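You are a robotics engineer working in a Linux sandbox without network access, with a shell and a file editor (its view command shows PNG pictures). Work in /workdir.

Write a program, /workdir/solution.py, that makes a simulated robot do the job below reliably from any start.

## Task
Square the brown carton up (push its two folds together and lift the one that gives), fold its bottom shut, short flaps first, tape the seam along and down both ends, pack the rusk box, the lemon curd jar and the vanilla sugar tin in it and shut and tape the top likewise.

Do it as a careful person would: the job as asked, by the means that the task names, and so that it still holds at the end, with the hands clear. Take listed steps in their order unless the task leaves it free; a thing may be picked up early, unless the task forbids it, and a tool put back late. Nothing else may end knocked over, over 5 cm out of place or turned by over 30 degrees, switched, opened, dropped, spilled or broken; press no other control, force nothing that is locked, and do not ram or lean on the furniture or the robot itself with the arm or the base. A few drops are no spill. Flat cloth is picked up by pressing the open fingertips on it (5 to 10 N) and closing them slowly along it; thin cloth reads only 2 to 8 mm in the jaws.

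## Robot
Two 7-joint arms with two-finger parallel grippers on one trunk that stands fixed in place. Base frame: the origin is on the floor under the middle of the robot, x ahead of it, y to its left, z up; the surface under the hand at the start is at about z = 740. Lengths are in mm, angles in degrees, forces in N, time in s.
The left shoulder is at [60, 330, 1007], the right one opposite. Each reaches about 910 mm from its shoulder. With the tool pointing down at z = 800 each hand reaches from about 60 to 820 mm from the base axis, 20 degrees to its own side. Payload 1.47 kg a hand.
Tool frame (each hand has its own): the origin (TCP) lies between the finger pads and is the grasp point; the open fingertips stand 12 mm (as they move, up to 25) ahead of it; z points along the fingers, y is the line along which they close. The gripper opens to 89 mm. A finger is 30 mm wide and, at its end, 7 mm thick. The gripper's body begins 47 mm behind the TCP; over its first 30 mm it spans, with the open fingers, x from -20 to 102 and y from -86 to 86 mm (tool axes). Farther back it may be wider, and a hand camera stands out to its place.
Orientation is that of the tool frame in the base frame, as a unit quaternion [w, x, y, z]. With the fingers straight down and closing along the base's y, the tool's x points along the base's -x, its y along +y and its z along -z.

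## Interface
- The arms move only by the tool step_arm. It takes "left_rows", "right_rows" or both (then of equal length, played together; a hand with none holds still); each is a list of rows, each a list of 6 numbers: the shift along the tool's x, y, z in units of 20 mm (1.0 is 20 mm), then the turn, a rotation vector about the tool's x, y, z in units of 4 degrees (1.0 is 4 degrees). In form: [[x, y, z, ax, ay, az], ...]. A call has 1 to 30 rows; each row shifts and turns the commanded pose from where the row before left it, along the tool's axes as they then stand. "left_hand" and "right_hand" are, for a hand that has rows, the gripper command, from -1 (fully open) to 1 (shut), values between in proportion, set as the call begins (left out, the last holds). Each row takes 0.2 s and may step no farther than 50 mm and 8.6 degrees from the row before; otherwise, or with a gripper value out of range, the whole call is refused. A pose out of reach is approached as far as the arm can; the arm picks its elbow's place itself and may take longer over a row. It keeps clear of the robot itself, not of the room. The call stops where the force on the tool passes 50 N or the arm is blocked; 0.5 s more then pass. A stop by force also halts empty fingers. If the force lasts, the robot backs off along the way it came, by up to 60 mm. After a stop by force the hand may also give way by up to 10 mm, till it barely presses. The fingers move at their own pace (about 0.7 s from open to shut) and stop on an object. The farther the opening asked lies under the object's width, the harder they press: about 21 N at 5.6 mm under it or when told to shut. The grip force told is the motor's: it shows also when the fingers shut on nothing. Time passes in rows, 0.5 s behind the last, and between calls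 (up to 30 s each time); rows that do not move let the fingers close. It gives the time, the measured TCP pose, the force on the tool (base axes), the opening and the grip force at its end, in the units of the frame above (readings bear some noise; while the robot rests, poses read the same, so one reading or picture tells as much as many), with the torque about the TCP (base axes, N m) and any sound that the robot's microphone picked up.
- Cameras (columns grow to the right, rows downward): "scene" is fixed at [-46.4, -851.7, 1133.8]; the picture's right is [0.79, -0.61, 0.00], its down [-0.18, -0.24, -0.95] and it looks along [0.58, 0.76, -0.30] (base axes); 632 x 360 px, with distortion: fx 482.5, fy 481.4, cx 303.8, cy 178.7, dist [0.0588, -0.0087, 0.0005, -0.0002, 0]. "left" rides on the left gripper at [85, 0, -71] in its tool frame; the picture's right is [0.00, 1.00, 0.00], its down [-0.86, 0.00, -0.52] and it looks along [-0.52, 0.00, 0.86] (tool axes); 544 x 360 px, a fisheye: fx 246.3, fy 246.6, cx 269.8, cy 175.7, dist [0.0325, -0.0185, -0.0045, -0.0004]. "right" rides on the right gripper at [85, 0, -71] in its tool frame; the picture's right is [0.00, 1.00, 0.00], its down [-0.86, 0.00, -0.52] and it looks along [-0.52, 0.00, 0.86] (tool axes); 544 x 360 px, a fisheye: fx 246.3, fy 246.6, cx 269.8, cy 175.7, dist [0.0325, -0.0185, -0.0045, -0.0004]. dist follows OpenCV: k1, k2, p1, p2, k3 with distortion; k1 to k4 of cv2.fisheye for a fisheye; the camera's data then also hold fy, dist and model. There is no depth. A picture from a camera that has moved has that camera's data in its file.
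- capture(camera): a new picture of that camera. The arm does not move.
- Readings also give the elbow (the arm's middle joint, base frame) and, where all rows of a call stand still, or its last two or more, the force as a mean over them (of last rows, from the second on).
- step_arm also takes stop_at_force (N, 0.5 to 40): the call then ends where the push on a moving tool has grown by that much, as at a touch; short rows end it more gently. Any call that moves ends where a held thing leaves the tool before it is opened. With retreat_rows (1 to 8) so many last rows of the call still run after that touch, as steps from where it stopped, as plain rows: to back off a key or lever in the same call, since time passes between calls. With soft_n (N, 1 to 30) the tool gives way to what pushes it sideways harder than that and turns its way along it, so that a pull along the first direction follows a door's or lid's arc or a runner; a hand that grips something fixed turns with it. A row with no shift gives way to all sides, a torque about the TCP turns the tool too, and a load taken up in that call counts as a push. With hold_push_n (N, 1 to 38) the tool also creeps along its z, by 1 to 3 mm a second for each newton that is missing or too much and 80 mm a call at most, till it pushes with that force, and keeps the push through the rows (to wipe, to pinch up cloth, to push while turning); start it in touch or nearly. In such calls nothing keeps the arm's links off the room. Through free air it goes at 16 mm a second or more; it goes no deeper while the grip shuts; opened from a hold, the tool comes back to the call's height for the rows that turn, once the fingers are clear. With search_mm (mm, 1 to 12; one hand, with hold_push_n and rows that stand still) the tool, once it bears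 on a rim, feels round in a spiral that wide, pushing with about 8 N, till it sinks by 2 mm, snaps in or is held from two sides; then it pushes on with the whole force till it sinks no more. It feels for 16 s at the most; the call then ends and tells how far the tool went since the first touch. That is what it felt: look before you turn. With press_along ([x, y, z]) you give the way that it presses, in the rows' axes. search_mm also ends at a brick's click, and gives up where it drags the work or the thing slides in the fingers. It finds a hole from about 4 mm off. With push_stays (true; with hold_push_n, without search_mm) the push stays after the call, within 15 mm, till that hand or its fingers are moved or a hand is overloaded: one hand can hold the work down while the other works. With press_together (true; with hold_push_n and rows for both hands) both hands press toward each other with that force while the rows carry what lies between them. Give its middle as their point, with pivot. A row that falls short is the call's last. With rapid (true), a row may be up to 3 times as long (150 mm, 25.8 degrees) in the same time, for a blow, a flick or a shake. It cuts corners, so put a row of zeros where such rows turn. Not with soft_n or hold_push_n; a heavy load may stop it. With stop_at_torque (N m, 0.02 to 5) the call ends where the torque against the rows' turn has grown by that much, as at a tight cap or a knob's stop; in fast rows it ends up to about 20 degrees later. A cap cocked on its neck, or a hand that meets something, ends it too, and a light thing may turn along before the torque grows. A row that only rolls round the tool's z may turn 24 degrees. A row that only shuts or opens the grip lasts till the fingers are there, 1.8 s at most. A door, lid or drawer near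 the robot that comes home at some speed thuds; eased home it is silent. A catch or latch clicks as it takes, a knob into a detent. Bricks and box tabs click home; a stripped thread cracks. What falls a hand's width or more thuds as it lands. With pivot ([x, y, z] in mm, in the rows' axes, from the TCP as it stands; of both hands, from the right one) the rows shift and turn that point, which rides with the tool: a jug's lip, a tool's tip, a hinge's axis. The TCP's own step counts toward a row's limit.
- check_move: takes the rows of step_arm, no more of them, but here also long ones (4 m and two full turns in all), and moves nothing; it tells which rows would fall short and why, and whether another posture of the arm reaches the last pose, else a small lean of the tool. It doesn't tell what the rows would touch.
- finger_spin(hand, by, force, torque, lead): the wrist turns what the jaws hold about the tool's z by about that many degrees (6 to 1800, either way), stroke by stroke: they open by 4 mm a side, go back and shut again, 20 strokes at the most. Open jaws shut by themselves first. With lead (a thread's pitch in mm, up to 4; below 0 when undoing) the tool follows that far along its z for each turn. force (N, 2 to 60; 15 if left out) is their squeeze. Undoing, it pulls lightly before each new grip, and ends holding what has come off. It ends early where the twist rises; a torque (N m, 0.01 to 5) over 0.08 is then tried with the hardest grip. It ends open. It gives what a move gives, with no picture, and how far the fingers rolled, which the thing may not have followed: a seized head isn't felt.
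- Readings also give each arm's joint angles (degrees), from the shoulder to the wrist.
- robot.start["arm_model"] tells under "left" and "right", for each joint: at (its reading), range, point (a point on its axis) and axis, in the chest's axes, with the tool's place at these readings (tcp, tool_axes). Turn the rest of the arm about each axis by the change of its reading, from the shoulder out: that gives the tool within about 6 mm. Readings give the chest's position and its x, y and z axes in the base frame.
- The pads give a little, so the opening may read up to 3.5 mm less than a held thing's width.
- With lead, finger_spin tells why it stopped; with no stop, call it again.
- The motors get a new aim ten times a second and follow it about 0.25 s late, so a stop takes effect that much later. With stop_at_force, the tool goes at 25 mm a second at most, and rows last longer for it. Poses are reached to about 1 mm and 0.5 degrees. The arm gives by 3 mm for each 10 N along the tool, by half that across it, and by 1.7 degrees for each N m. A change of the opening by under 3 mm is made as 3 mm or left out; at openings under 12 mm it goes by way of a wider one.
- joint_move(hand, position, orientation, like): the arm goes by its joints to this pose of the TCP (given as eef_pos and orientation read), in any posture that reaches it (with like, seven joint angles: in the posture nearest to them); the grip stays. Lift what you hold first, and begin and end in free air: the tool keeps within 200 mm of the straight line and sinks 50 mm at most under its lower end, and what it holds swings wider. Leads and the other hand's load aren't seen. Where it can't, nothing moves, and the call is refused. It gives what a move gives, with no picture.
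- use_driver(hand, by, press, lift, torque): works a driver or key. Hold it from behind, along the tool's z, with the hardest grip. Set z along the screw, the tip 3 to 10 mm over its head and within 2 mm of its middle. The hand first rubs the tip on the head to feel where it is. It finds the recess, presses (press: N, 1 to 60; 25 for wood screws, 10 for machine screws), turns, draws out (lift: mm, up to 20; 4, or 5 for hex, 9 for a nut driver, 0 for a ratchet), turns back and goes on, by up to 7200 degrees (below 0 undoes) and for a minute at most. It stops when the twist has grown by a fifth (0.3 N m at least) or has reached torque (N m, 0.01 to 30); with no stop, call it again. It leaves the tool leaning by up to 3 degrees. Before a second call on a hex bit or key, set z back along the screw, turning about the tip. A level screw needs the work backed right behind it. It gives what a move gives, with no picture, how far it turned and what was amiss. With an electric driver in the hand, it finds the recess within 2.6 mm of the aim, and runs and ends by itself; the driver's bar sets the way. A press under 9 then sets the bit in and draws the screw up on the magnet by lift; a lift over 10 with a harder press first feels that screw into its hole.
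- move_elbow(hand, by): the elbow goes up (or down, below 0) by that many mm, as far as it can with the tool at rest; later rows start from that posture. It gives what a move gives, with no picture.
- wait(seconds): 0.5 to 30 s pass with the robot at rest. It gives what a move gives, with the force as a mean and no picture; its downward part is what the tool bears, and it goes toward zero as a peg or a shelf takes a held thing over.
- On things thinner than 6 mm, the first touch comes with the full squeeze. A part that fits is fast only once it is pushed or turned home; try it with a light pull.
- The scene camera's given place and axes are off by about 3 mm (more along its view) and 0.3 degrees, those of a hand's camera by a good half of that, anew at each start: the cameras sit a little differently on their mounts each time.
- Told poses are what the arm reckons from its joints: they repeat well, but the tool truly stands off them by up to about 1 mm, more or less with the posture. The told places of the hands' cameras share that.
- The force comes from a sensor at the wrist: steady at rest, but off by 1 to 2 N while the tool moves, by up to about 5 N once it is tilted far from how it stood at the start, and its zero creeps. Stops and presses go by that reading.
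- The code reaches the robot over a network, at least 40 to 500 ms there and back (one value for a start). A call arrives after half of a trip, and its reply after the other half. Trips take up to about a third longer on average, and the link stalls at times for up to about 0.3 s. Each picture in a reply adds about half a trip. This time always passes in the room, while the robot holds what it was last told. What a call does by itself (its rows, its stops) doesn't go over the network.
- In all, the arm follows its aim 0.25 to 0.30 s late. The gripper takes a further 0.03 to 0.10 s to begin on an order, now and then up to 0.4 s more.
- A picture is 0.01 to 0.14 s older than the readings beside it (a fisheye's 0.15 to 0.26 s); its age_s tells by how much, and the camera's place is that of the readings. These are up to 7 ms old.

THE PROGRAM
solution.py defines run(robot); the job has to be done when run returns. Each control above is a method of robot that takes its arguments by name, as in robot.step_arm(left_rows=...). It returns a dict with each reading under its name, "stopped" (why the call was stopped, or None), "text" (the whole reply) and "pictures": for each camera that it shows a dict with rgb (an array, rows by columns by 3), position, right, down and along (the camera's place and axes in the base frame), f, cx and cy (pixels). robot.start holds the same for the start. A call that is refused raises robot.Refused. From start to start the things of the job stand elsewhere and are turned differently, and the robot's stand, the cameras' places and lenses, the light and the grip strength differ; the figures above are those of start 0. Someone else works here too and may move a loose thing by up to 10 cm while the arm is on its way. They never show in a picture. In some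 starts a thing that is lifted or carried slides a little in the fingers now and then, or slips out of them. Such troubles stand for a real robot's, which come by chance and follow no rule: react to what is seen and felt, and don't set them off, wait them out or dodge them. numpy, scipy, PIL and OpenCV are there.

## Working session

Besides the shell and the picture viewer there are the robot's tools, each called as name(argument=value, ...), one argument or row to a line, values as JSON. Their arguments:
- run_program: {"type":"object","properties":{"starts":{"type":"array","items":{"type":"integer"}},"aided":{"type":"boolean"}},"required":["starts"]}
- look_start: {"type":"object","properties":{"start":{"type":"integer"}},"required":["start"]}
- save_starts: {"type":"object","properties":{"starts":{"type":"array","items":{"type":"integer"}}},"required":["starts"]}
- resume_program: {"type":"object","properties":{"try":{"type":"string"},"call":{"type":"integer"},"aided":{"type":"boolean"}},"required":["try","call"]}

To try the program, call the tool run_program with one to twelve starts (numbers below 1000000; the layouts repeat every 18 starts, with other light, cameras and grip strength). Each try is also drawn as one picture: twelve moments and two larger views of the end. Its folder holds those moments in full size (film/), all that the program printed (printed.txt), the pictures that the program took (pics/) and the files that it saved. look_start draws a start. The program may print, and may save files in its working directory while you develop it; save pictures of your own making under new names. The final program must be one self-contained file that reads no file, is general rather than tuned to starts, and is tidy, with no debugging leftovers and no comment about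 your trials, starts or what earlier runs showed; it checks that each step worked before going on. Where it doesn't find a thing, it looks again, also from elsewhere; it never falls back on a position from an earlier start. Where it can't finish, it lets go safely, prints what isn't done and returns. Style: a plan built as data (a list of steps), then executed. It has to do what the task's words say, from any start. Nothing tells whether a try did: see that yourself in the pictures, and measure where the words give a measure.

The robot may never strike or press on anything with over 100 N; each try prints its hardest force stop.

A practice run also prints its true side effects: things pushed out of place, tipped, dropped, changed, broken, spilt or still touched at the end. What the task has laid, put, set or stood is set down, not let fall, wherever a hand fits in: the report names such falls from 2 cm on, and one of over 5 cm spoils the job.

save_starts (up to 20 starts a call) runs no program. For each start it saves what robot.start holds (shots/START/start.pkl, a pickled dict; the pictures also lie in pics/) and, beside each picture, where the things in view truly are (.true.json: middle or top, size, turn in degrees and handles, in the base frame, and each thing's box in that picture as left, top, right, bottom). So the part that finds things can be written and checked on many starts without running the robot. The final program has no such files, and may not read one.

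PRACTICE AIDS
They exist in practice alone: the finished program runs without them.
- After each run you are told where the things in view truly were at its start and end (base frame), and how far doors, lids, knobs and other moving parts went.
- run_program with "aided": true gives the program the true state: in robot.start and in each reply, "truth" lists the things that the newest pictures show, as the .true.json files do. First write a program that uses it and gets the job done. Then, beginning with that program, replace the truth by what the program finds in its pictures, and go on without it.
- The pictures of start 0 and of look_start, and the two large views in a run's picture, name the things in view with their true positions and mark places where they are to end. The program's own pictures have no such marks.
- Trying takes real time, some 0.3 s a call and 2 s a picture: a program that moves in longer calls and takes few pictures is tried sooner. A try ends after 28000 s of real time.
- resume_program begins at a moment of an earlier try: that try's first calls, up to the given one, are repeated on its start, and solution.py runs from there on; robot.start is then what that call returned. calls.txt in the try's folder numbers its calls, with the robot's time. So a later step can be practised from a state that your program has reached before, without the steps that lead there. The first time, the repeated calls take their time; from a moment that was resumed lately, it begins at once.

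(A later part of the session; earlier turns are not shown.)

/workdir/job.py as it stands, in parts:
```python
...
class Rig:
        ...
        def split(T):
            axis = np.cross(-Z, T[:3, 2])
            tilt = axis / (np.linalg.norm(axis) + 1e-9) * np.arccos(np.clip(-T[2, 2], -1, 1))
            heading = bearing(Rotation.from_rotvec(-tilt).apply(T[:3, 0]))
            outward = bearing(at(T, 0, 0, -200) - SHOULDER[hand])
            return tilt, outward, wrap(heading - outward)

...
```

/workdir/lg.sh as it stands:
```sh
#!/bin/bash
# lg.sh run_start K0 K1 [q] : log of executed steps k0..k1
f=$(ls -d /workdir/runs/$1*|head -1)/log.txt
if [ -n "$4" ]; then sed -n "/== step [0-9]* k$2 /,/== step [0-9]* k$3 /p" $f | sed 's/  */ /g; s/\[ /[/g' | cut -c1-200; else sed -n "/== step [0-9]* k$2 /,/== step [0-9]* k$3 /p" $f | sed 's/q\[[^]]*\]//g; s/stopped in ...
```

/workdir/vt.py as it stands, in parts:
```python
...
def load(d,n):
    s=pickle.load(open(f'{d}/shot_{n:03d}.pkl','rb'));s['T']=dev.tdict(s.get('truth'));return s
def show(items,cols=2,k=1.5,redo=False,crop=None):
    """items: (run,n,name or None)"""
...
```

run_program(
  starts=[22,23,34],
  aided=true,
)

```text
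start 22: the program ran to its end; ended at 713 s after 333 calls; force stops 0; side effects: tape gun on the floor; picture: runs/065_start22/film.png
truly, at the start (base frame, mm): brown carton middle [508.0, -181.0, 742.0], turned -66.0 degrees; rusk box middle [490.0, 55.0, 770.0], turned 127.0 degrees; brown carton inside top [467.0, -199.0, 818.0], turned -66.0 degrees; lemon curd jar middle [571.0, 96.0, 772.0], turned 124.0 degrees; vanilla sugar tin middle [635.0, 163.0, 770.0], turned 124.0 degrees; gift board middle [565.0, 105.0, 745.0], turned 124.0 degrees; brown carton front bottom flap middle [427.0, -217.0, 742.0], turned to 0.0 degrees (shut 90.0, open 0.0); brown carton left bottom flap middle [416.0, -183.0, 748.0], turned to 0.0 degrees (shut 90.0, open 0.0); brown carton back bottom flap middle [487.0, -354.0, 751.0], turned to 0.0 degrees (shut 90.0, open 0.0); brown carton left wall middle [494.0, -149.0, 748.0], turned to 2.0 degrees (shut 90.0, open 0.0); brown carton back wall middle [568.0, -319.0, 751.0], turned to 178.0 degrees (shut 90.0, open 0.0); brown carton left top flap middle [572.0, -115.0, 748.0], turned to 0.0 degrees (shut 90.0, open 0.0); brown carton front top flap middle [590.0, -146.0, 742.0], turned to 0.0 degrees (shut 90.0, open 0.0); brown carton back top flap middle [649.0, -283.0, 751.0], turned to 0.0 degrees (shut 90.0, open 0.0)
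truly, at the end (base frame, mm): brown carton middle [351.0, -166.0, 866.0], turned -98.0 degrees; rusk box middle [490.0, 55.0, 770.0], turned 127.0 degrees; brown carton inside top [427.0, -177.0, 911.0], turned -98.0 degrees; lemon curd jar middle [571.0, 96.0, 772.0], turned 124.0 degrees; vanilla sugar tin middle [635.0, 163.0, 770.0], turned 124.0 degrees; brown carton right bottom flap middle [412.0, -286.0, 951.0], turned to 0.1 degrees (shut 90.0, open 0.0); brown carton right wall middle [412.0, -286.0, 866.0], turned to 90.9 degrees (shut 90.0, open 0.0); brown carton right top flap middle [412.0, -286.0, 782.0], turned to 0.5 degrees (shut 90.0, open 0.0); brown carton back bottom flap middle [503.0, -185.0, 955.0], turned to 0.0 degrees (shut 90.0, open 0.0); brown carton front bottom flap middle [351.0, -166.0, 955.0], turned to 0.4 degrees (shut 90.0, open 0.0); brown carton back wall middle [503.0, -185.0, 866.0], turned to 89.1 degrees (shut 90.0, open 0.0); brown carton back top flap middle [503.0, -185.0, 778.0], turned to 0.4 degrees (shut 90.0, open 0.0); brown carton front top flap middle [351.0, -166.0, 778.0], turned to 0.7 degrees (shut 90.0, open 0.0); brown carton left bottom flap middle [442.0, -65.0, 951.0], turned to 0.0 degrees (shut 90.0, open 0.0)
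truly, parts that move: brown carton front bottom flap turns from 90 (shut) to 0 (open) degrees: 0 at the start, 0 to 0.5 on the way, 0.4 at the end; brown carton left bottom flap turns from 90 (shut) to 0 (open) degrees: 0 at the start, 0 to 0 on the way, 0 at the end; brown carton back bottom flap turns from 90 (shut) to 0 (open) degrees: 0 at the start, 0 to 0.1 on the way, 0 at the end; brown carton left wall turns from 90 (shut) to 0 (open) degrees: 2 at the start, 2 to 135 on the way, 90.9 at the end; brown carton back wall turns from 90 (shut) to 0 (open) degrees: 178 at the start, 45 to 178 on the way, 89.1 at the end; brown carton left top flap turns from 90 (shut) to 0 (open) degrees: 0 at the start, 0 to 3.1 on the way, 1.2 at the end; brown carton front top flap turns from 90 (shut) to 0 (open) degrees: 0 at the start, 0 to 0.7 on the way, 0.7 at the end; brown carton back top flap turns from 90 (shut) to 0 (open) degrees: 0 at the start, 0 to 0.6 on the way, 0.4 at the end
== step 12 k15 (resume call 333) park
Could not drop: the left hand fell short by 66 mm and 13 degrees.
While letting go: the right hand fell short by 260 mm and 88 degrees.
Could not park: the tape gun is nowhere to be seen.
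Could not park: the tape gun is nowhere to be seen.
Could not park: the tape gun is nowhere to be seen.

start 23: the program ran to its end; ended at 890 s after 393 calls; force stops 0; side effects: none; picture: runs/065_start23/film.png
truly, at the start (base frame, mm): brown carton middle [516.0, -166.0, 742.0], turned -79.0 degrees; rusk box middle [466.0, 81.0, 770.0], turned 164.0 degrees; brown carton inside top [473.0, -175.0, 818.0], turned -79.0 degrees; lemon curd jar middle [505.0, 162.0, 772.0], turned 161.0 degrees; vanilla sugar tin middle [515.0, 254.0, 770.0], turned 161.0 degrees; brown carton back wall middle [545.0, -314.0, 751.0], turned to 178.0 degrees (shut 90.0, open 0.0); brown carton back bottom flap middle [457.0, -330.0, 751.0], turned to 0.0 degrees (shut 90.0, open 0.0); brown carton back top flap middle [632.0, -297.0, 751.0], turned to 0.0 degrees (shut 90.0, open 0.0); red tape gun middle [438.0, -541.0, 769.0], turned 8.0 degrees; brown carton front bottom flap middle [429.0, -183.0, 742.0], turned to 0.0 degrees (shut 90.0, open 0.0); gift board middle [495.0, 166.0, 745.0], turned 161.0 degrees; brown carton front top flap middle [604.0, -150.0, 742.0], turned to 0.0 degrees (shut 90.0, open 0.0); brown carton left wall middle [510.0, -132.0, 748.0], turned to 2.0 degrees (shut 90.0, open 0.0); brown carton left bottom flap middle [426.0, -148.0, 748.0], turned to 0.0 degrees (shut 90.0, open 0.0); brown carton left top flap middle [593.0, -116.0, 748.0], turned to 0.0 degrees (shut 90.0, open 0.0); carton leaflet middle [787.0, 82.0, 873.0], turned -74.0 degrees
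truly, at the end (base frame, mm): brown carton middle [348.0, -74.0, 866.0], turned -95.0 degrees; rusk box middle [466.0, 81.0, 770.0], turned 164.0 degrees; brown carton inside top [424.0, -81.0, 911.0], turned -95.0 degrees; lemon curd jar middle [505.0, 163.0, 772.0], turned 161.0 degrees; vanilla sugar tin middle [515.0, 254.0, 770.0], turned 161.0 degrees; red tape gun middle [699.0, -561.0, 769.0], turned 5.0 degrees; checked napkin middle [575.0, -794.0, 758.0], its own corners [[612.0, -761.0, 741.0], [671.0, -852.0, 741.0], [587.0, -891.0, 741.0], [445.0, -685.0, 741.0]], 28% lying open; brown carton right wall middle [413.0, -201.0, 866.0], turned to 83.1 degrees (shut 90.0, open 0.0); brown carton right top flap middle [413.0, -201.0, 782.0], turned to -0.0 degrees (shut 90.0, open 0.0); gift board middle [495.0, 166.0, 745.0], turned 161.0 degrees
truly, parts that move: brown carton back wall turns from 90 (shut) to 0 (open) degrees: 178 at the start, 45 to 178 on the way, 96.9 at the end; brown carton back bottom flap turns from 90 (shut) to 0 (open) degrees: 0 at the start, 0 to 0.1 on the way, 0.1 at the end; brown carton back top flap turns from 90 (shut) to 0 (open) degrees: 0 at the start, 0 to 0.1 on the way, 0.1 at the end; brown carton front bottom flap turns from 90 (shut) to 0 (open) degrees: 0 at the start, 0 to 0.3 on the way, 0.2 at the end; brown carton front top flap turns from 90 (shut) to 0 (open) degrees: 0 at the start, 0 to 1.1 on the way, 1.1 at the end; brown carton left wall turns from 90 (shut) to 0 (open) degrees: 2 at the start, 2 to 135 on the way, 83.1 at the end; brown carton left bottom flap turns from 90 (shut) to 0 (open) degrees: 0 at the start, 0 to 0.1 on the way, 0.1 at the end; brown carton left top flap turns from 90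 (shut) to 0 (open) degrees: 0 at the start, 0 to 1.4 on the way, 1.4 at the end
== end; undone 0
Could not drop: the right hand lost what it held.

start 34: the program ran to its end; ended at 952 s after 388 calls; force stops 0; side effects: none; picture: runs/065_start34/film.png
truly, at the start (base frame, mm): brown carton middle [458.0, -285.0, 742.0], turned -92.0 degrees; rusk box middle [511.0, -62.0, 770.0], turned -149.0 degrees; brown carton inside top [413.0, -284.0, 818.0], turned -92.0 degrees; lemon curd jar middle [478.0, 22.0, 772.0], turned -152.0 degrees; vanilla sugar tin middle [418.0, 92.0, 770.0], turned -152.0 degrees; brown carton back bottom flap middle [363.0, -432.0, 751.0], turned to 0.0 degrees (shut 90.0, open 0.0); brown carton back wall middle [452.0, -435.0, 751.0], turned to 178.0 degrees (shut 90.0, open 0.0); gift board middle [469.0, 17.0, 745.0], turned -152.0 degrees; brown carton front bottom flap middle [369.0, -282.0, 742.0], turned to 0.0 degrees (shut 90.0, open 0.0); brown carton left bottom flap middle [374.0, -247.0, 748.0], turned to 0.0 degrees (shut 90.0, open 0.0); brown carton left wall middle [459.0, -250.0, 748.0], turned to 2.0 degrees (shut 90.0, open 0.0); brown carton right bottom flap middle [366.0, -467.0, 744.0], turned to -0.0 degrees (shut 90.0, open 0.0); brown carton right wall middle [451.0, -470.0, 744.0], turned to 2.0 degrees (shut 90.0, open 0.0); brown carton back top flap middle [541.0, -438.0, 751.0], turned to 0.0 degrees (shut 90.0, open 0.0); brown carton front top flap middle [547.0, -289.0, 742.0], turned to 0.0 degrees (shut 90.0, open 0.0); brown carton left top flap middle [544.0, -253.0, 748.0], turned to 0.0 degrees (shut 90.0, open 0.0)
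truly, at the end (base frame, mm): brown carton middle [353.0, -241.0, 866.0], turned -98.0 degrees; rusk box middle [511.0, -62.0, 770.0], turned -149.0 degrees; brown carton inside top [429.0, -251.0, 911.0], turned -98.0 degrees; lemon curd jar middle [478.0, 22.0, 772.0], turned -152.0 degrees; vanilla sugar tin middle [418.0, 92.0, 770.0], turned -152.0 degrees; brown carton right bottom flap middle [413.0, -363.0, 951.0], turned to 1.3 degrees (shut 90.0, open 0.0); brown carton right wall middle [413.0, -364.0, 866.0], turned to 88.8 degrees (shut 90.0, open 0.0); red tape gun middle [442.0, -475.0, 827.0], turned -89.0 degrees; brown carton back bottom flap middle [505.0, -265.0, 955.0], turned to 0.1 degrees (shut 90.0, open 0.0); brown carton front bottom flap middle [353.0, -241.0, 955.0], turned to 0.2 degrees (shut 90.0, open 0.0); brown carton right top flap middle [413.0, -364.0, 782.0], turned to -0.0 degrees (shut 90.0, open 0.0); brown carton back wall middle [505.0, -265.0, 866.0], turned to 91.2 degrees (shut 90.0, open 0.0); brown carton back top flap middle [505.0, -265.0, 778.0], turned to 0.2 degrees (shut 90.0, open 0.0); brown carton front top flap middle [354.0, -241.0, 778.0], turned to 1.4 degrees (shut 90.0, open 0.0); brown carton left bottom flap middle [445.0, -142.0, 951.0], turned to 0.1 degrees (shut 90.0, open 0.0); brown carton left wall middle [445.0, -142.0, 866.0], turned to 88.8 degrees (shut 90.0, open 0.0)
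truly, parts that move: brown carton back bottom flap turns from 90 (shut) to 0 (open) degrees: 0 at the start, 0 to 0.1 on the way, 0.1 at the end; brown carton back wall turns from 90 (shut) to 0 (open) degrees: 178 at the start, 45 to 178 on the way, 91.2 at the end; brown carton front bottom flap turns from 90 (shut) to 0 (open) degrees: 0 at the start, 0 to 0.2 on the way, 0.2 at the end; brown carton left bottom flap turns from 90 (shut) to 0 (open) degrees: 0 at the start, 0 to 0.1 on the way, 0.1 at the end; brown carton left wall turns from 90 (shut) to 0 (open) degrees: 2 at the start, 2 to 135 on the way, 88.8 at the end; brown carton right bottom flap turns from 90 (shut) to 0 (open) degrees: -0 at the start, -0 to 1.3 on the way, 1.3 at the end; brown carton right wall turns from 90 (shut) to 0 (open) degrees: 2 at the start, 2 to 135 on the way, 88.8 at the end; brown carton back top flap turns from 90 (shut) to 0 (open) degrees: 0 at the start, 0 to 0.2 on the way, 0.2 at the end
== step 14 k18 (resume call 388) park
Could not park: the hand does not meet the tape gun.
Could not park: the hand does not meet the tape gun.
Could not park: the hand does not meet the tape gun.
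Could not park: the hand does not meet the tape gun.
```

```bash
cd /workdir; for r in 065_start22 065_start23 065_start34; do echo "#### $r"; sed -n '/== step 5 /,$p' runs/$r/log.txt | grep -E "DROP|TROUBLE|While" | cut -c1-150; done; grep -B8 -A12 "TROUBLE the left hand fell" runs/065_start22/log.txt | grep -v "SEE#\|TRUE" | sed 's/  */ /g' | cut -c1-170
```

```text
#### 065_start22
TROUBLE the left hand fell short by 66 mm and 13 degrees | [6, 770, 1054, 369, 362, 59, 250] llow a turn about the tool's z of: [140.0, -310.0] chest 
While letting go: the right hand fell short by 260 mm and 88 degrees.
DROP 9 41 [ 397. -501. 1027.] [ 529. -556.  903.] ([568.0, -567.0, 769.0], 1.0, 0) [355.0, -166.0, 866.0] -97.0 90 bB
DROP 16 41 [ 397. -501. 1027.] [ 463. -478.  976.] ([373.0, -300.0, 767.0], -14.0, 174) [351.0, -142.0, 866.0] -92.0 90 bB
DROP 19 41 [ 398. -500. 1027.] [ 436. -445.  993.] None [351.0, -166.0, 866.0] -98.0 90 bB
TROUBLE the tape gun is nowhere to be seen | [887, 812, 1355, 49]  65.0, -10.1] right_elbow: [137.0, -348.1, 1294.0] chest position: [-0.1, 0.1, 1007.
TROUBLE the tape gun is nowhere to be seen | [887, 812, 1355, 49]  64.7, -12.6] right_elbow: [137.9, -337.0, 1293.9] chest position: [-0.1, 0.1, 1007.
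TROUBLE the tape gun is nowhere to be seen | [887, 812, 1355, 49]  65.0, -12.5] right_elbow: [139.1, -337.8, 1294.0] chest position: [-0.1, 0.1, 1007.
#### 065_start23
DROP 12 40 [ 399. -498. 1028.] [ 487. -484.  950.] ([470.0, -530.0, 769.0], 45.0, 0) [361.0, -161.0, 866.0] -98.0 90 bB
DROP 6 40 [ 397. -500. 1027.] [ 556. -534.  875.] ([608.0, -561.0, 769.0], 14.0, 0) [361.0, -161.0, 866.0] -98.0 90 bB
DROP 17 40 [ 397. -500. 1026.] [ 450. -444.  988.] ([307.0, -390.0, 782.0], -6.0, 90) [361.0, -161.0, 866.0] -98.0 90 bB
DROP 20 40 [ 397. -498. 1026.] [ 437. -426. 1019.] ([285.0, -474.0, 769.0], -38.0, 0) [361.0, -161.0, 866.0] -98.0 90 bB
TROUBLE the right hand lost what it held | [11, 59, 235]  0.0, 0.0], [0.0, 1.0, 0.0], [0.0, 0.0, 1.0]] stopped in row 11 (right hand): the held thing 
DROP 29 40 [ 399. -497. 1028.] [ 451. -346. 1147.] ([633.0, -301.0, 767.0], -97.0, 176) [348.0, -74.0, 866.0] -95.0 90 bBf
#### 065_start34
DROP 11 40 [ 396. -501. 1026.] [ 479. -598.  941.] ([484.0, -692.0, 769.0], 8.0, 0) [351.0, -273.0, 866.0] -102.0 90 b
DROP 7 41 [ 398. -500. 1027.] [ 544. -635.  880.] ([587.0, -665.0, 769.0], 13.0, 0) [351.0, -273.0, 866.0] -102.0 90 b
DROP 16 41 [ 398. -498. 1026.] [ 439. -572.  977.] ([444.0, -676.0, 769.0], 55.0, 0) [351.0, -273.0, 866.0] -102.0 90 b
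DROP 19 40 [ 397. -500. 1026.] [ 409. -548.  997.] ([270.0, -604.0, 769.0], -42.0, 0) [351.0, -273.0, 866.0] -102.0 90 b
DROP 25 40 [ 399. -500. 1028.] [ 411. -534. 1130.] ([444.0, -483.0, 827.0], -83.0, 90) [353.0, -241.0, 866.0] -98.0 90 bB
TROUBLE the hand does not meet the tape gun | [891, 851, 49] llow a turn about the tool's z of: [70.0, -280.0] chest position: [-0.0, -0.0, 1007.1] ch
TROUBLE the hand does not meet the tape gun | [891, 851, 49] llow a turn about the tool's z of: [70.0, -280.0] chest position: [-0.0, -0.0, 1007.1] ch
TROUBLE the hand does not meet the tape gun | [891, 851, 49] llow a turn about the tool's z of: [70.0, -280.0] chest position: [-0.0, -0.0, 1007.1] ch
TROUBLE the hand does not meet the tape gun | [891, 851, 49] llow a turn about the tool's z of: [70.0, -280.0] chest position: [-0.0, -0.0, 1007.1] ch
 #90 t222 move0 r:[ 364 -168 1193] F[-0.1 0.2 -0.2] w44 q[ -2 -34 22 111 6 88 26] 
== step 5 k5 (resume call 90) drop
 #93 t224 step1 l:[500 80 925] F[0.1 0.5 0. ] w45 q[-21 96 106 61 142 -85 -34] 
 #94 t226 step7 r:[ 380 -167 1193] F[-0.4 0.1 -0.1] w44 q[ -3 -32 23 109 6 87 26] 
 #95 t227 move0 r:[ 380 -166 1192] F[-0.7 0.6 -0.5] w44 q[ 14 -29 13 109 -2 87 33] 
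 #98 t232 step21 l:[ 495 57 1052] F[ 0.3 0.6 -0.1] w45 q[ -6 71 80 36 172 -95 -38] r:[ 400 -228 1146] F[-0.3 -0.4 -0.7] w45 q[ 6 -27 -1 116 18 87 49] 
TROUBLE the left hand fell short by 66 mm and 13 degrees | [6, 770, 1054, 369, 362, 59, 250] llow a turn about the tool's z of: [140.0, -310.0] chest position: [-0.1, 0.1
Could not drop: the left hand fell short by 66 mm and 13 degrees.
 #101 t233 step2 l:[ 495 62 1054] F[0.1 0.4 0. ] w45 q[ -6 71 80 36 172 -96 -38] r:[ 399 -233 1160] F[-0.2 -0.2 -1. ] w44 q[ 5 -26 -1 113 18 90 49] 
 #102 t234 step19 l:[ 468 178 1072] F[0.1 0.4 0.4] w45 q[-28 54 73 61 176 -95 -71] 
 #103 t242 join0 l:[ 400 500 1120] F[0.3 0.4 0. ] w45 q[ 20 -24 -36 110 -14 90 -13] 
 #104 t244 step7 l:[ 399 500 1030] F[-0.3 0. 0. ] w45 q[ 18 -25 -37 125 -16 76 -12] 
 #105 t246 move0 l:[ 399 500 1030] F[-0.1 0.2 0.1] w45 q[ 9 -23 -30 126 -12 74 -16] 
 #106 t250 step19 r:[ 480 -340 1218] F[ 0.2 1.2 -0.4] w44 q[ 22 -53 -23 149 -15 16 -54] 
While letting go: the right hand fell short by 260 mm and 88 degrees.
 #107 t251 step2 l:[ 400 500 1045] F[ 0.3 0. -0.1] w45 q[ 9 -23 -30 123 -11 77 -16] r:[ 466 -343 1224] F[ 0.3 1.2 -0.7] w45 q[ 21 -56 -22 149 -15 18 -54] 
 #108 t253 step7 l:[ 400 500 1030] F[-0.1 0.4 0.2] w45 q[ 9 -22 -30 125 -11 75 -16] 
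```

```bash
cd /workdir && ./lg.sh 065_start22 3 5 q | cut -c1-190 | tail -26; python post.py 065 064 060 2>&1 | cut -c1-220 | tail -30; cat post.py
```

```text
 #66 t168 step30 r:[456 -302 915] F[-2.9 2.3 12. ] w61 q[-11 -11 13 137 7 53 -92] 
 #67 t169 step2 r:[456 -314 916] F[-3.2 1.2 13.2] w61 q[-11 -10 10 137 10 54 -98] 
 #68 t171 step7 r:[454 -314 922] F[-0.2 -0.1 -0.3] w60 q[-11 -11 10 137 10 55 -98] stopped in row 5 (right hand): the held thing left the tool; the commanded pose is now the
 #69 t172 step3 r:[454 -314 928] F[-0.2 0. -0.7] w60 q[-11 -12 10 136 10 56 -98] 
 #70 t176 step17 r:[388 -196 1146] F[-0.6 0. -0.4] w60 q[-24 -42 31 120 19 82 3] 
 #71 t177 move0 r:[389 -196 1146] F[0. 0.3 -0.2] w60 q[20 -33 4 121 -4 79 24] 
 SEE#73 squared 0.51 [453 -219 818] -89 err [1.7 3. -0.4] | 0.6s
== step 4 k4 (resume call 71) stand the carton bottom up
 #74 t181 step7 r:[388 -218 1147] F[-0.2 0.3 -0.5] w60 q[20 -34 2 122 -4 79 21] 
 SEE#76 squared 0.52 [453 -219 818] -89 err [1.9 2.8 -0.2] | 0.6s
 #77 t186 step13 l:[451 -46 957] F[0.5 0.5 -0.1] w45 q[-29 -4 66 140 134 39 -23] r:[455 -393 957] F[0.3 0.1 -1.4] w45 q[58 -14 -96 136 54 75 -3] 
 #78 t191 step11 l:[450 -46 856] F[0. 0.7 0.1] w45 q[-21 26 56 138 144 38 -59] r:[456 -392 856] F[0.6 -0.1 -1.6] w44 q[80 -34 -117 137 44 57 -8] 
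 #79 t193 step4 l:[452 -59 856] F[0. 0.6 -0.1] w45 q[-18 27 55 136 146 37 -61] r:[455 -379 856] F[0.5 -0.2 -1.5] w44 q[79 -33 -115 139 46 55 -8] 
 #80 t195 step10 l:[453 -78 855] F[-0.8 6.4 2. ] w45 q[-14 29 53 133 150 36 -63] r:[455 -361 857] F[0.7 -5.6 -1.7] w45 q[79 -31 -113 141 49 53 -10] 
 #81 t196 step3 l:[453 -79 855] F[-0.5 8.4 1.5] w46 q[-14 29 53 133 150 36 -63] r:[455 -361 857] F[1.1 -8.1 -2. ] w45 q[79 -31 -113 142 49 53 -10] 
 #82 t203 step30 l:[487 -42 882] F[1.4 9.9 -0.4] w45 q[-7 98 104 56 137 -74 -35] r:[452 -323 882] F[-0.7 -10.6 -1.9] w45 q[109 -36 -129 117 26 82 92] 
 #83 t204 step3 l:[486 -41 875] F[1.6 10.3 -0.3] w45 q[-5 98 104 51 138 -77 -36] r:[451 -321 876] F[-0.7 -11.2 -2.2] w45 q[110 -38 -130 116 25 82 95] 
 #84 t206 step4 l:[486 -41 865] F[1.9 9.4 0.6] w45 q[-5 100 104 51 138 -77 -36] r:[452 -321 866] F[-0.6 -10.3 -0.2] w45 q[111 -40 -131 116 24 81 95] 
 #85 t207 step6 l:[487 -18 925] F[0.3 0.6 0.1] w45 q[-9 94 106 56 140 -79 -31] r:[447 -344 926] F[1. -1.2 -1.2] w45 q[107 -32 -129 113 27 91 96] 
 #86 t209 step3 l:[499 78 926] F[0. 0.4 0.2] w45 q[-21 96 106 62 142 -85 -33] 
 #87 t213 step21 r:[399 -500 1121] F[-0.4 0.1 -0.5] w44 q[97 27 -138 109 18 92 -44] 
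 #88 t217 join0 r:[401 -500 1120] F[-0.2 -0.3 -0.3] w44 q[-27 -18 0 110 0 88 -27] 
 #89 t221 step14 r:[365 -168 1193] F[-0.4 0.2 -0.3] w44 q[-19 -39 31 111 15 90 17] 
 #90 t222 move0 r:[364 -168 1193] F[-0.1 0.2 -0.2] w44 q[-2 -34 22 111 6 88 26] 
 SEE#92 open 0.52 [445 -175 866] -98 err [-1.5 13.7 -0.9] skew=-0 long=8 | bBf=0 fBf=0 lBf=0 lw=89 rBf=0 0.6s
== step 5 k5 (resume call 90) drop
060_start1 {'l5': ['4', '13'], 'l7': ['11']}
060_start14 {'l5': ['4', '13']}
060_start15 {'l5': ['4', '13'], 'l7': ['11', '23', '25'], 'r3': ['13', '14', '15', '16'], 'r1': ['13', '14', '15', '16'], 'l1': ['23', '25'], 'l3': ['23', '25', '27']}
060_start17 {'r7': ['3'], 'l5': ['4'], 'r3': ['8'], 'r1': ['8']}
060_start3 {'l5': ['4', '13']}
060_start6 {'l5': ['4', '13'], 'r5': ['22'], 'l1': ['23', '25', '27'], 'l3': ['23', '25', '27'], 'l7': ['23']}
064_start17 {'r7': ['3'], 'l3': ['3', '4'], 'l5': ['4'], 'r3': ['5']}
064_start4 {'r7': ['3'], 'l5': ['4']}
064_start8 {'l5': ['4']}
065_start22 {'r3': ['1', '2', '4'], 'r1': ['1'], 'l5': ['4', '5'], 'l3': ['4', '5']}
065_start23 {'l5': ['4']}
065_start34 {'l5': ['4']}
"""post.py runs : odd postures"""
import sys,re,glob
for f in sorted(sum((glob.glob(f'/workdir/runs/{r}*/log.txt') for r in sys.argv[1:]),[])):
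    seen={};step=''
    for l in open(f):
        if l.startswith('=='): step=l.split()[2]
        for h,v in re.findall(r'([lr]):\[[^q]*q\[([^\]]*)\]',l):
            q=[int(x) for x in v.split()]
            for k,lim in((0,120),(2,100),(4,130),(6,162)):
                if abs(q[k])>lim: seen.setdefault(f'{h}{k+1}',{}).setdefault(step,q[k])
    print(f.split('/')[3],{k:list(v) for k,v in seen.items()})
```

```bash
cd /workdir && grep -n "SEE#.*edge" runs/065_start34/log.txt | tail -8 | cut -c1-120; ls runs/065_start34/shot_* | tail -5; python -c "
from vt import *
import glob
ns=sorted(int(p[-7:-4]) for p in glob.glob('runs/065_start34/shot_*.pkl'))
show([('065_start34',n,'tape gun on edge') for n in ns[-4:] if load('runs/065_start34',n)['cam']!='scene'][-2:],2,1.3)
"
```

```text
411:   SEE#339 tape gun on edge 0.54 [ 494 -660  770] -71 err [40.1 79.  11.9] |  0.4s
415:   SEE#342 tape gun on edge 0.70 [ 457 -653  770] -88 err [28.7 42.9 -4.8] |  0.1s
423:   SEE#349 tape gun on edge 0.62 [ 421 -640  770] -102 err [ 23.2  26.2 -12.8] |  0.1s
427:   SEE#352 tape gun on edge 0.61 [ 451 -653  770] -86 err [36.2 56.8  2.6] |  0.1s
442:   SEE#363 tape gun on edge 0.62 [ 456 -644  770] -84 err [27.6 61.8  4.7] |  0.1s
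446:   SEE#366 tape gun on edge 0.60 [ 453 -652  770] -85 err [35.9 58.8  3.5] |  0.1s
461:   SEE#377 tape gun on edge 0.64 [ 456 -646  770] -85 err [29.8 61.3  4.4] |  0.1s
465:   SEE#380 tape gun on edge 0.61 [ 453 -652  770] -86 err [35.6 58.4  3.3] |  0.1s
runs/065_start34/shot_371.pkl
runs/065_start34/shot_377.pkl
runs/065_start34/shot_380.pkl
runs/065_start34/shot_384.pkl
runs/065_start34/shot_385.pkl
```

View /workdir/tmp/v.png

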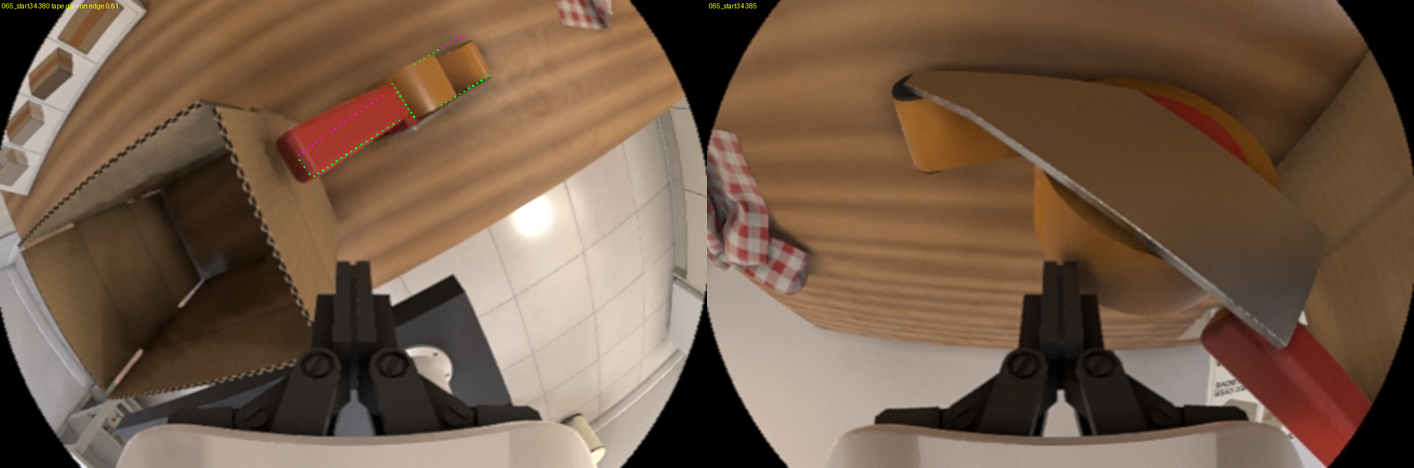

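```bash
cd /workdir && cat > tmp/rolls.py <<'E'
import sys,re,glob
step=sys.argv[1]
for f in sorted(sum((glob.glob(f'/workdir/runs/{r}*/log.txt') for r in sys.argv[2:]),[])):
    cur='';L=[]
    for l in open(f):
        if l.startswith('=='): cur=l.split()[2]
        if cur==step and ' l:' in l and ' r:' in l: L.append(re.findall(r'q\[([^\]]*)\]',l))
    if L: print(f.split('/')[3][:11].ljust(12),*[' > '.join(','.join(x[h].split()) for x in (L[0],L[-1])).ljust(62) for h in (0,1)])
E
python tmp/rolls.py 4 059 060 064 065; echo; python tmp/rolls.py 12 059 060; echo;  python tmp/rolls.py 13 059 060
```

```text
059_start10  -16,23,45,135,125,42,-44 > -15,32,37,107,51,69,96              8,15,-47,143,77,84,-25 > 10,29,-44,111,52,114,72              
059_start11  -19,25,54,137,142,39,-57 > -24,37,50,107,43,64,101             10,26,-53,135,75,95,-27 > -10,23,-20,111,46,107,77            
059_start12  7,11,16,146,129,53,-39 > 4,27,14,106,60,78,92                  80,-26,-110,147,60,53,-15 > 110,-29,-133,114,30,91,93         
059_start13  8,12,18,145,131,52,-40 > 4,28,15,106,60,77,92                  20,18,-55,143,80,86,-25 > 15,32,-50,110,54,117,70             
059_start7   39,9,-15,148,132,57,-37 > 30,28,-16,105,70,87,88               8,13,-39,144,79,80,-25 > 5,26,-37,111,50,112,74               
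059_start8   23,10,1,146,131,55,-38 > 15,27,1,105,64,82,90                  15,16,-48,144,79,84,-25 > 12,29,-46,111,53,115,71             
060_start1   16,17,20,137,143,46,-45 > 2,28,17,106,59,76,93                 -6,21,-38,133,70,90,-25 > 3,26,-35,111,50,111,74              
060_start14  12,11,11,146,129,54,-38 > 8,27,10,106,62,79,91                 13,14,-44,144,80,82,-25 > 10,29,-44,111,52,114,72             
060_start15  25,17,14,136,149,45,-46 > 9,30,14,102,62,74,94                 -5,26,-42,128,70,95,-26 > -7,28,-30,106,46,113,73             
060_start17  13,9,11,148,131,54,-39 > 8,27,9,105,62,79,91                   21,16,-53,144,80,84,-25 > 15,32,-50,110,54,117,70             
060_start3   23,10,0,147,130,56,-38 > 15,27,1,105,65,82,90                  16,15,-47,143,80,83,-25 > 13,30,-47,110,53,115,71             
060_start6   1,11,22,146,128,52,-39 > 0,28,19,106,59,76,92                  20,14,-51,145,80,82,-25 > 13,30,-48,110,53,116,71             
064_start17  74,-8,-41,144,130,36,-28 > 47,33,-38,104,78,97,86              22,-4,-56,140,64,79,-7 > 18,33,-54,110,55,118,69              
064_start4   -10,-4,47,141,134,39,-24 > -17,34,42,106,48,66,98              2,3,-43,134,64,87,-9 > 5,28,-40,109,51,113,73                 
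064_start8   -10,-11,37,149,124,48,-17 > -11,31,33,106,53,71,95             11,-8,-43,144,65,75,-6 > 8,28,-42,111,51,113,73               
065_start22  -29,-4,66,140,134,39,-23 > -9,94,106,56,140,-79,-31            58,-14,-96,136,54,75,-3 > 107,-32,-129,113,27,91,96           
065_start23  5,-5,29,143,132,40,-23 > -4,31,24,103,56,75,94                 4,-1,-42,137,64,83,-8 > 5,28,-38,108,52,113,74                
065_start34  32,13,18,121,154,26,-41 > 10,42,25,87,55,70,102                -21,21,-36,113,61,104,-14 > -12,35,-36,98,46,120,68           

059_start10  20,8,9,143,118,48,-26 > 13,32,5,98,58,84,98                    20,-18,-61,160,51,60,14 > 5,43,-41,99,54,129,88               
059_start11  10,9,17,142,116,48,-26 > 8,33,12,98,56,81,100                  20,-21,-62,162,50,57,16 > -20,35,-11,100,45,118,98            
059_start12  35,6,-9,146,118,50,-25 > 25,32,-11,98,64,89,95                 28,-23,-68,161,48,55,17 > -1,40,-34,99,52,126,91              
059_start13  32,8,-9,144,112,53,-23 > 25,32,-10,97,64,89,95                 29,-32,-67,166,45,46,24 > -9,37,-23,100,48,121,94             
059_start7   65,3,-34,150,128,48,-29 > 45,37,-36,97,75,99,92                18,-8,-56,155,55,68,10 > 4,43,-41,99,54,129,88                
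059_start8   50,8,-24,144,116,53,-24 > 36,34,-25,97,70,95,93                21,-22,-61,162,50,56,16 > -12,36,-20,100,48,120,95            
060_start1   26,8,0,143,115,50,-25 > 20,32,-3,98,62,87,96                   19,-25,-61,164,48,54,18 > -5,39,-29,99,50,124,93              
060_start14  39,7,-11,144,118,50,-25 > 28,32,-14,98,66,90,95                34,-39,-79,163,29,45,31 > 2,41,-38,99,53,128,90               
060_start15  24,12,8,138,119,46,-25 > 17,34,5,95,60,81,100                  24,-19,-71,158,46,61,15 > 1,48,-44,92,53,134,85               
060_start3   69,10,-42,145,119,55,-23 > 48,39,-40,97,77,102,92              22,-17,-61,159,54,60,14 > 5,43,-42,99,54,130,88               
060_start6   30,6,-2,146,119,50,-26 > 20,32,-4,98,62,87,96                  18,-16,-58,160,53,60,13 > 4,42,-40,99,54,129,89               

059_start10  19,7,18,140,147,30,-44 > 9,36,14,91,42,81,104                  47,-63,-97,165,7,21,17 > 17,34,-49,111,53,110,64              
059_start11  13,8,24,140,147,30,-45 > 3,38,22,91,38,78,106                  49,-45,-89,161,48,30,-12 > 10,31,-42,111,50,107,66            
059_start12  35,7,0,141,144,32,-40 > 22,36,-3,91,50,86,99                   47,-60,-94,166,20,20,8 > 16,33,-48,111,52,109,65              
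059_start13  33,7,3,140,146,32,-42 > 20,36,-1,90,49,86,100                  50,-50,-91,162,41,26,-7 > 18,34,-50,111,53,110,64             
059_start7   61,7,-24,141,147,33,-39 > 38,38,-24,90,60,94,94                47,-62,-96,164,11,21,15 > 16,33,-48,111,52,109,64             
059_start8   50,7,-13,141,147,32,-40 > 30,37,-14,90,55,90,97                50,-45,-89,161,48,30,-12 > 18,35,-51,111,53,111,63            
060_start1   26,7,10,141,146,32,-43 > 16,36,4,91,46,84,101                  48,-54,-91,164,32,23,0 > 16,33,-48,111,52,109,64              
060_start14  38,7,-2,141,147,32,-41 > 23,36,-5,90,51,88,99                  47,-61,-96,164,14,21,12 > 17,34,-50,111,53,110,64             
060_start15  25,11,16,135,154,28,-48 > 10,40,19,87,40,78,108                44,-64,-99,160,4,28,18 > 20,46,-62,105,56,121,56              
060_start3   71,8,-34,141,147,33,-37 > 42,40,-30,89,62,96,94                48,-64,-98,164,7,21,17 > 18,34,-50,111,53,110,63              
060_start6   29,7,7,140,145,31,-41 > 16,36,5,91,46,84,101                   47,-62,-96,165,11,20,15 > 17,34,-50,111,53,110,64             
```

```bash
cd /workdir && cat kin.py; cat conf.py | head -40; cat sw.py | head -30; ls tmp/*.py
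```

```text
from core import *
class Arm:
    def __init__(s,start,h):
        m=start['arm_model'][h];s.h=h
        C=shift(start['chest position']);C[:3,:3]=np.array(start['chest axes']).T
        s.q0=np.array(m['at']);s.lim=np.array(m['range']);s.pt=at(C,np.array(m['point']));s.ax=np.array(m['axis'])@C[:3,:3].T
        s.ax/=np.linalg.norm(s.ax,axis=1)[:,None]
        T=shift(m['tcp']);T[:3,:3]=Rot.from_matrix(np.array(m['tool_axes']).T).as_matrix();s.T0=C@T
        s.K=[np.cross(np.eye(3),a) for a in s.ax]
    def fk(s,q):
        R=np.eye(3);t=np.zeros(3);P=np.zeros((7,3));A=np.zeros((7,3))
        for i,a in enumerate(np.radians(q-s.q0)):
            P[i]=R@s.pt[i]+t;A[i]=R@s.ax[i];K=s.K[i]
            R=R@(np.eye(3)+np.sin(a)*K+(1-np.cos(a))*K@K);t=P[i]-R@s.pt[i]
        M=shift(t);M[:3,:3]=R
        return M@s.T0,P,A
    def ik(s,T,q,it=60,lift=0):
        q=np.array(q,float)
        for k in range(it):
            F,P,A=s.fk(q)
            e=np.r_[(T[:3,3]-F[:3,3])/300,Rot.from_matrix(T[:3,:3]@F[:3,:3].T).as_rotvec()]
            if np.linalg.norm(e)<1e-3 and (not lift or k>it-10): break
            J=np.vstack([np.cross(A,F[:3,3]-P).T/300,A.T])
            Ji=J.T@np.linalg.inv(J@J.T+1e-3*np.eye(6));d=Ji@e
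            if lift and k<=it-10:
                gz=np.r_[np.cross(A[:3],P[3]-P[:3])[:,2]/300,np.zeros(4)];d+=(np.eye(7)-Ji@J)@gz*lift
            d*=min(1,0.3/np.abs(d).max())
            q=np.clip(q+np.degrees(d),s.lim[:,0]+2,s.lim[:,1]-2)
        return q,gap(s.fk(q)[0],T)
"""conf.py runs : scores by true state from logs"""
import sys,re,glob,collections,numpy as np
from vt import *
def state(T,z):
    c=T.get('brown carton')
    if not c: return '?'
    g=lambda k:[x['now'] for n,x in T.items() if k in n and 'now' in x]
    w=g('left wall')+g('right wall')+[180-a for a in g('back wall')]
    if c['tilt']<45 or c['tilt']>135:
        if w and w[0]<10: return 'flat'
        if w and w[0]<70: return 'half'
        b=g('bottom flap');return 'side' if b and max(b)>60 else 'squared'
    k='bottom' if c['centre'][2]>830 else 'top'
    L=g('front '+k)+g('back '+k);S=g('left '+k)+g('right '+k)
    if not L: return '?'
    if min(L)>80: return 'shut'
    if min(L)>25: return 'ajar'
    if max(L)>25: return 'mixed'
    if max(L)<-30: return 'spread'
    return 'shorts' if S and max(S)>30 else 'open'
if __name__=='__main__':
  D=collections.defaultdict(list);E=collections.defaultdict(list)
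  for d in sum((glob.glob(f'runs/{r}*') for r in sys.argv[1:]),[]):
    for f in finds(d[5:]):
        if f['name']=='tape': D['tape',f['args'][0]].append(f['fit'].score);continue
        s=load(f['dir'],f['n']);t=dev.true_pose(f['name'],s['T'],f['fit']);e=err(t,f['fit'],180) if t is not None else None
        ok='?' if e is None else 'near' if np.hypot(*e[:2])<14 and (f['name'] in LIDS or abs(e[2])<6) else 'far'
        key=(f['name'],state(s['T'],0) if f['name'] in CARTON else f"r{f['reach']}",ok);D[key].append(f['fit'].score)
        if ok=='near': E[key].append(e*[1,1,f['name'] not in LIDS])
  for k in sorted(D,key=str):
    v=np.array(D[k]);print(*k,len(v),f'{v.min():.2f} {np.median(v):.2f} {v.max():.2f}',*([np.mean(E[k],0),np.std(E[k],0)] if k in E else []))
"""sw.py run from to: swivel of both arms along a log"""
import sys,re,glob,numpy as np,arms
from job import *
def swivel(h,q):
    T,P,ax=arms.A[h].fk(np.array(q,float));S=SHOULDER['left' if h=='l' else 'right'];along=unit(T[:3,3]-270*T[:3,2]-S);up=unit(Z-along*along[2]);e=P[3]-S
    return (1 if h=='r' else -1)*bearing([e@up,e@np.cross(up,along)])
if __name__=='__main__':
  for run in sys.argv[1:]:
    print('\n##',run,end='');last={}
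    for l in open(glob.glob(f'/workdir/runs/{run}*/log.txt')[0]):
        if l.startswith('== step'): print(f' |{l.split()[2]}:',end='')
        for h,v in re.findall(r'([lr]):\[[^q]*q\[([^\]]*)\]',l):
            s=swivel(h,[int(x) for x in v.split()])
            if abs(s-last.get(h,99))>9: print(f' {h}{s:.0f}',end='');last[h]=s
tmp/chroma.py
tmp/droptest.py
tmp/e1.py
tmp/e2.py
tmp/e3.py
tmp/e4.py
tmp/e5.py
tmp/hdr.py
tmp/leaf.py
tmp/main_plan.py
tmp/pack.py
tmp/pack2.py
tmp/pack3.py
tmp/reach.py
tmp/rect.py
tmp/rolls.py
tmp/s024.py
tmp/scan2.py
tmp/stance.py
tmp/stance2.py
tmp/t1.py
tmp/t10.py
tmp/t2.py
tmp/t3.py
tmp/t4.py
tmp/t5.py
tmp/t6.py
tmp/t7.py
tmp/t8.py
tmp/t9.py
```

```bash
cd /workdir && cat tmp/stance2.py | head -50; cat arms.py | head -20; python sw.py 065_start22 | cut -c1-400
```

```text
import sys;sys.path.insert(0,'/workdir')
import pickle,kin,clear,lay,numpy as np
from job import *
from dry import boxdist
np.set_printoptions(precision=0,suppress=True,linewidth=200)
st=pickle.load(open('shots/0/start.pkl','rb'));A=kin.Arm(st,'left')
def hand(c,contact,slope,wrist,off=0):
    T=pose(np.zeros(3),[cos(slope),0,-sin(slope)],-Z);T=touching(T,[-15,0,tip_length(45)],[-(END+off),0,0])
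    return c@shift(0,*contact)@turn(X,wrist)@T
def ik(T,j3=5):
    for j5 in (90,0,170,-90):
        q=np.array([35,10,j3,130,j5,50,0.])
        f=lambda x:(lambda F:np.r_[(F[:3,3]-T[:3,3])/300,Rotation.from_matrix(F[:3,:3]@T[:3,:3].T).as_rotvec()])(A.fk(np.r_[x[:2],j3,x[2:]])[0])
        r=optimize.least_squares(f,np.delete(q,2));q=np.r_[r.x[:2],j3,r.x[2:]];q=wrap(q)
        if r.cost<1e-6 and q[5]>0: return q
    return q
LT={}
for n in (0,1,9):
    L=lay.things(n)['carton leaflet'];LT[n]=frame(*L['centre'][:2],740,L['yaw'])@shift(0,-96,0)@turn(X,-27)@shift(0,0,148)
for name,c,goal,contact in (('tube',frame(450,-200,TABLE+FACE,-90),frame(425,-170,TABLE+ON_FLAPS,-97),(0,38)),
  ('third',frame(450,-180,TABLE+FACE,-97),frame(425,-170,TABLE+ON_BOTTOM,-97),(-24,38))):
  for o in [(s,w) for s in (30,38,46,55) for w in (40,48,56)]:
    a,b=hand(c,contact,*o,32),hand(goal@turn(X,-90),contact,*o,22)
    P=at(b,clear.outline(45));low=P[P[:,2]<800]
    print(name,o,ik(a)[4:6],'low',(P[:,2].min()-740).round(),'leaf',[round(boxdist(P,T,[210,3,150])) for T in LT.values()])
"""arms.py run : least distance between the arms' links in the logged states"""
import sys,re,pickle,numpy as np,kin
st=pickle.load(open('/workdir/shots/0/start.pkl','rb'));A={h[0]:kin.Arm(st,h) for h in('left','right')}
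def chain(h,q):
    T,P,ax=A[h].fk(np.array(q,float));W=T[:3,3]-270*T[:3,2];e=P[3].copy()
    pts=[np.array([60,330*(1 if h=='l' else -1),1007.]),e,P[5],W,T[:3,3]-100*T[:3,2]]
    return np.vstack([np.linspace(a,b,12) for a,b in zip(pts,pts[1:])])
if __name__=='__main__':
  for run in sys.argv[1:]:
    import glob
    q={};step=''
    for l in open(glob.glob(f'/workdir/runs/{run}*/log.txt')[0]):
        if l.startswith('=='): step=l.strip()[3:60]
        for h,v in re.findall(r'([lr]):\[[^q]*q\[([^\]]*)\]',l): q[h]=[int(x) for x in v.split()]
        if len(q)==2 and l.startswith('  #'):
            D=np.linalg.norm(chain('l',q['l'])[:,None]-chain('r',q['r'])[None],axis=-1);i,j=np.unravel_index(D.argmin(),D.shape)
            if D.min()<190: print(run,step,l.split()[0],round(D.min()),'L',round(i/12,1),'R',round(j/12,1))

## 065_start22 |0: l14 r-17 l-11 l0 |1: r-31 r-18 r-28 |2: r16 r-0 l-17 l-2 r15 |3: r-1 l-11 l15 r35 r4 |4: l5 r-13 l-18 r-27 l-106 r25 r-0 r35 r22 |5: r11 l-88 r-1 l-60 l-20 r-33 r-11 |6: |7: r10 r1 |8: r16 r-3 r11 |9: r2 |10: r21 r-6 r20 r10 r1 r19 r3 r-11 r-2 r-21 r-10 r20 r3 r14 r38 r27 r39 r10 r20 |11: r8 l2 l-12 r18 r8 r-6 |12: r22 r-5 r-23 r-4 |12: r40 r15 r-5 r-22 r2 r-9 |12: r17 r-4 r-20 
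```

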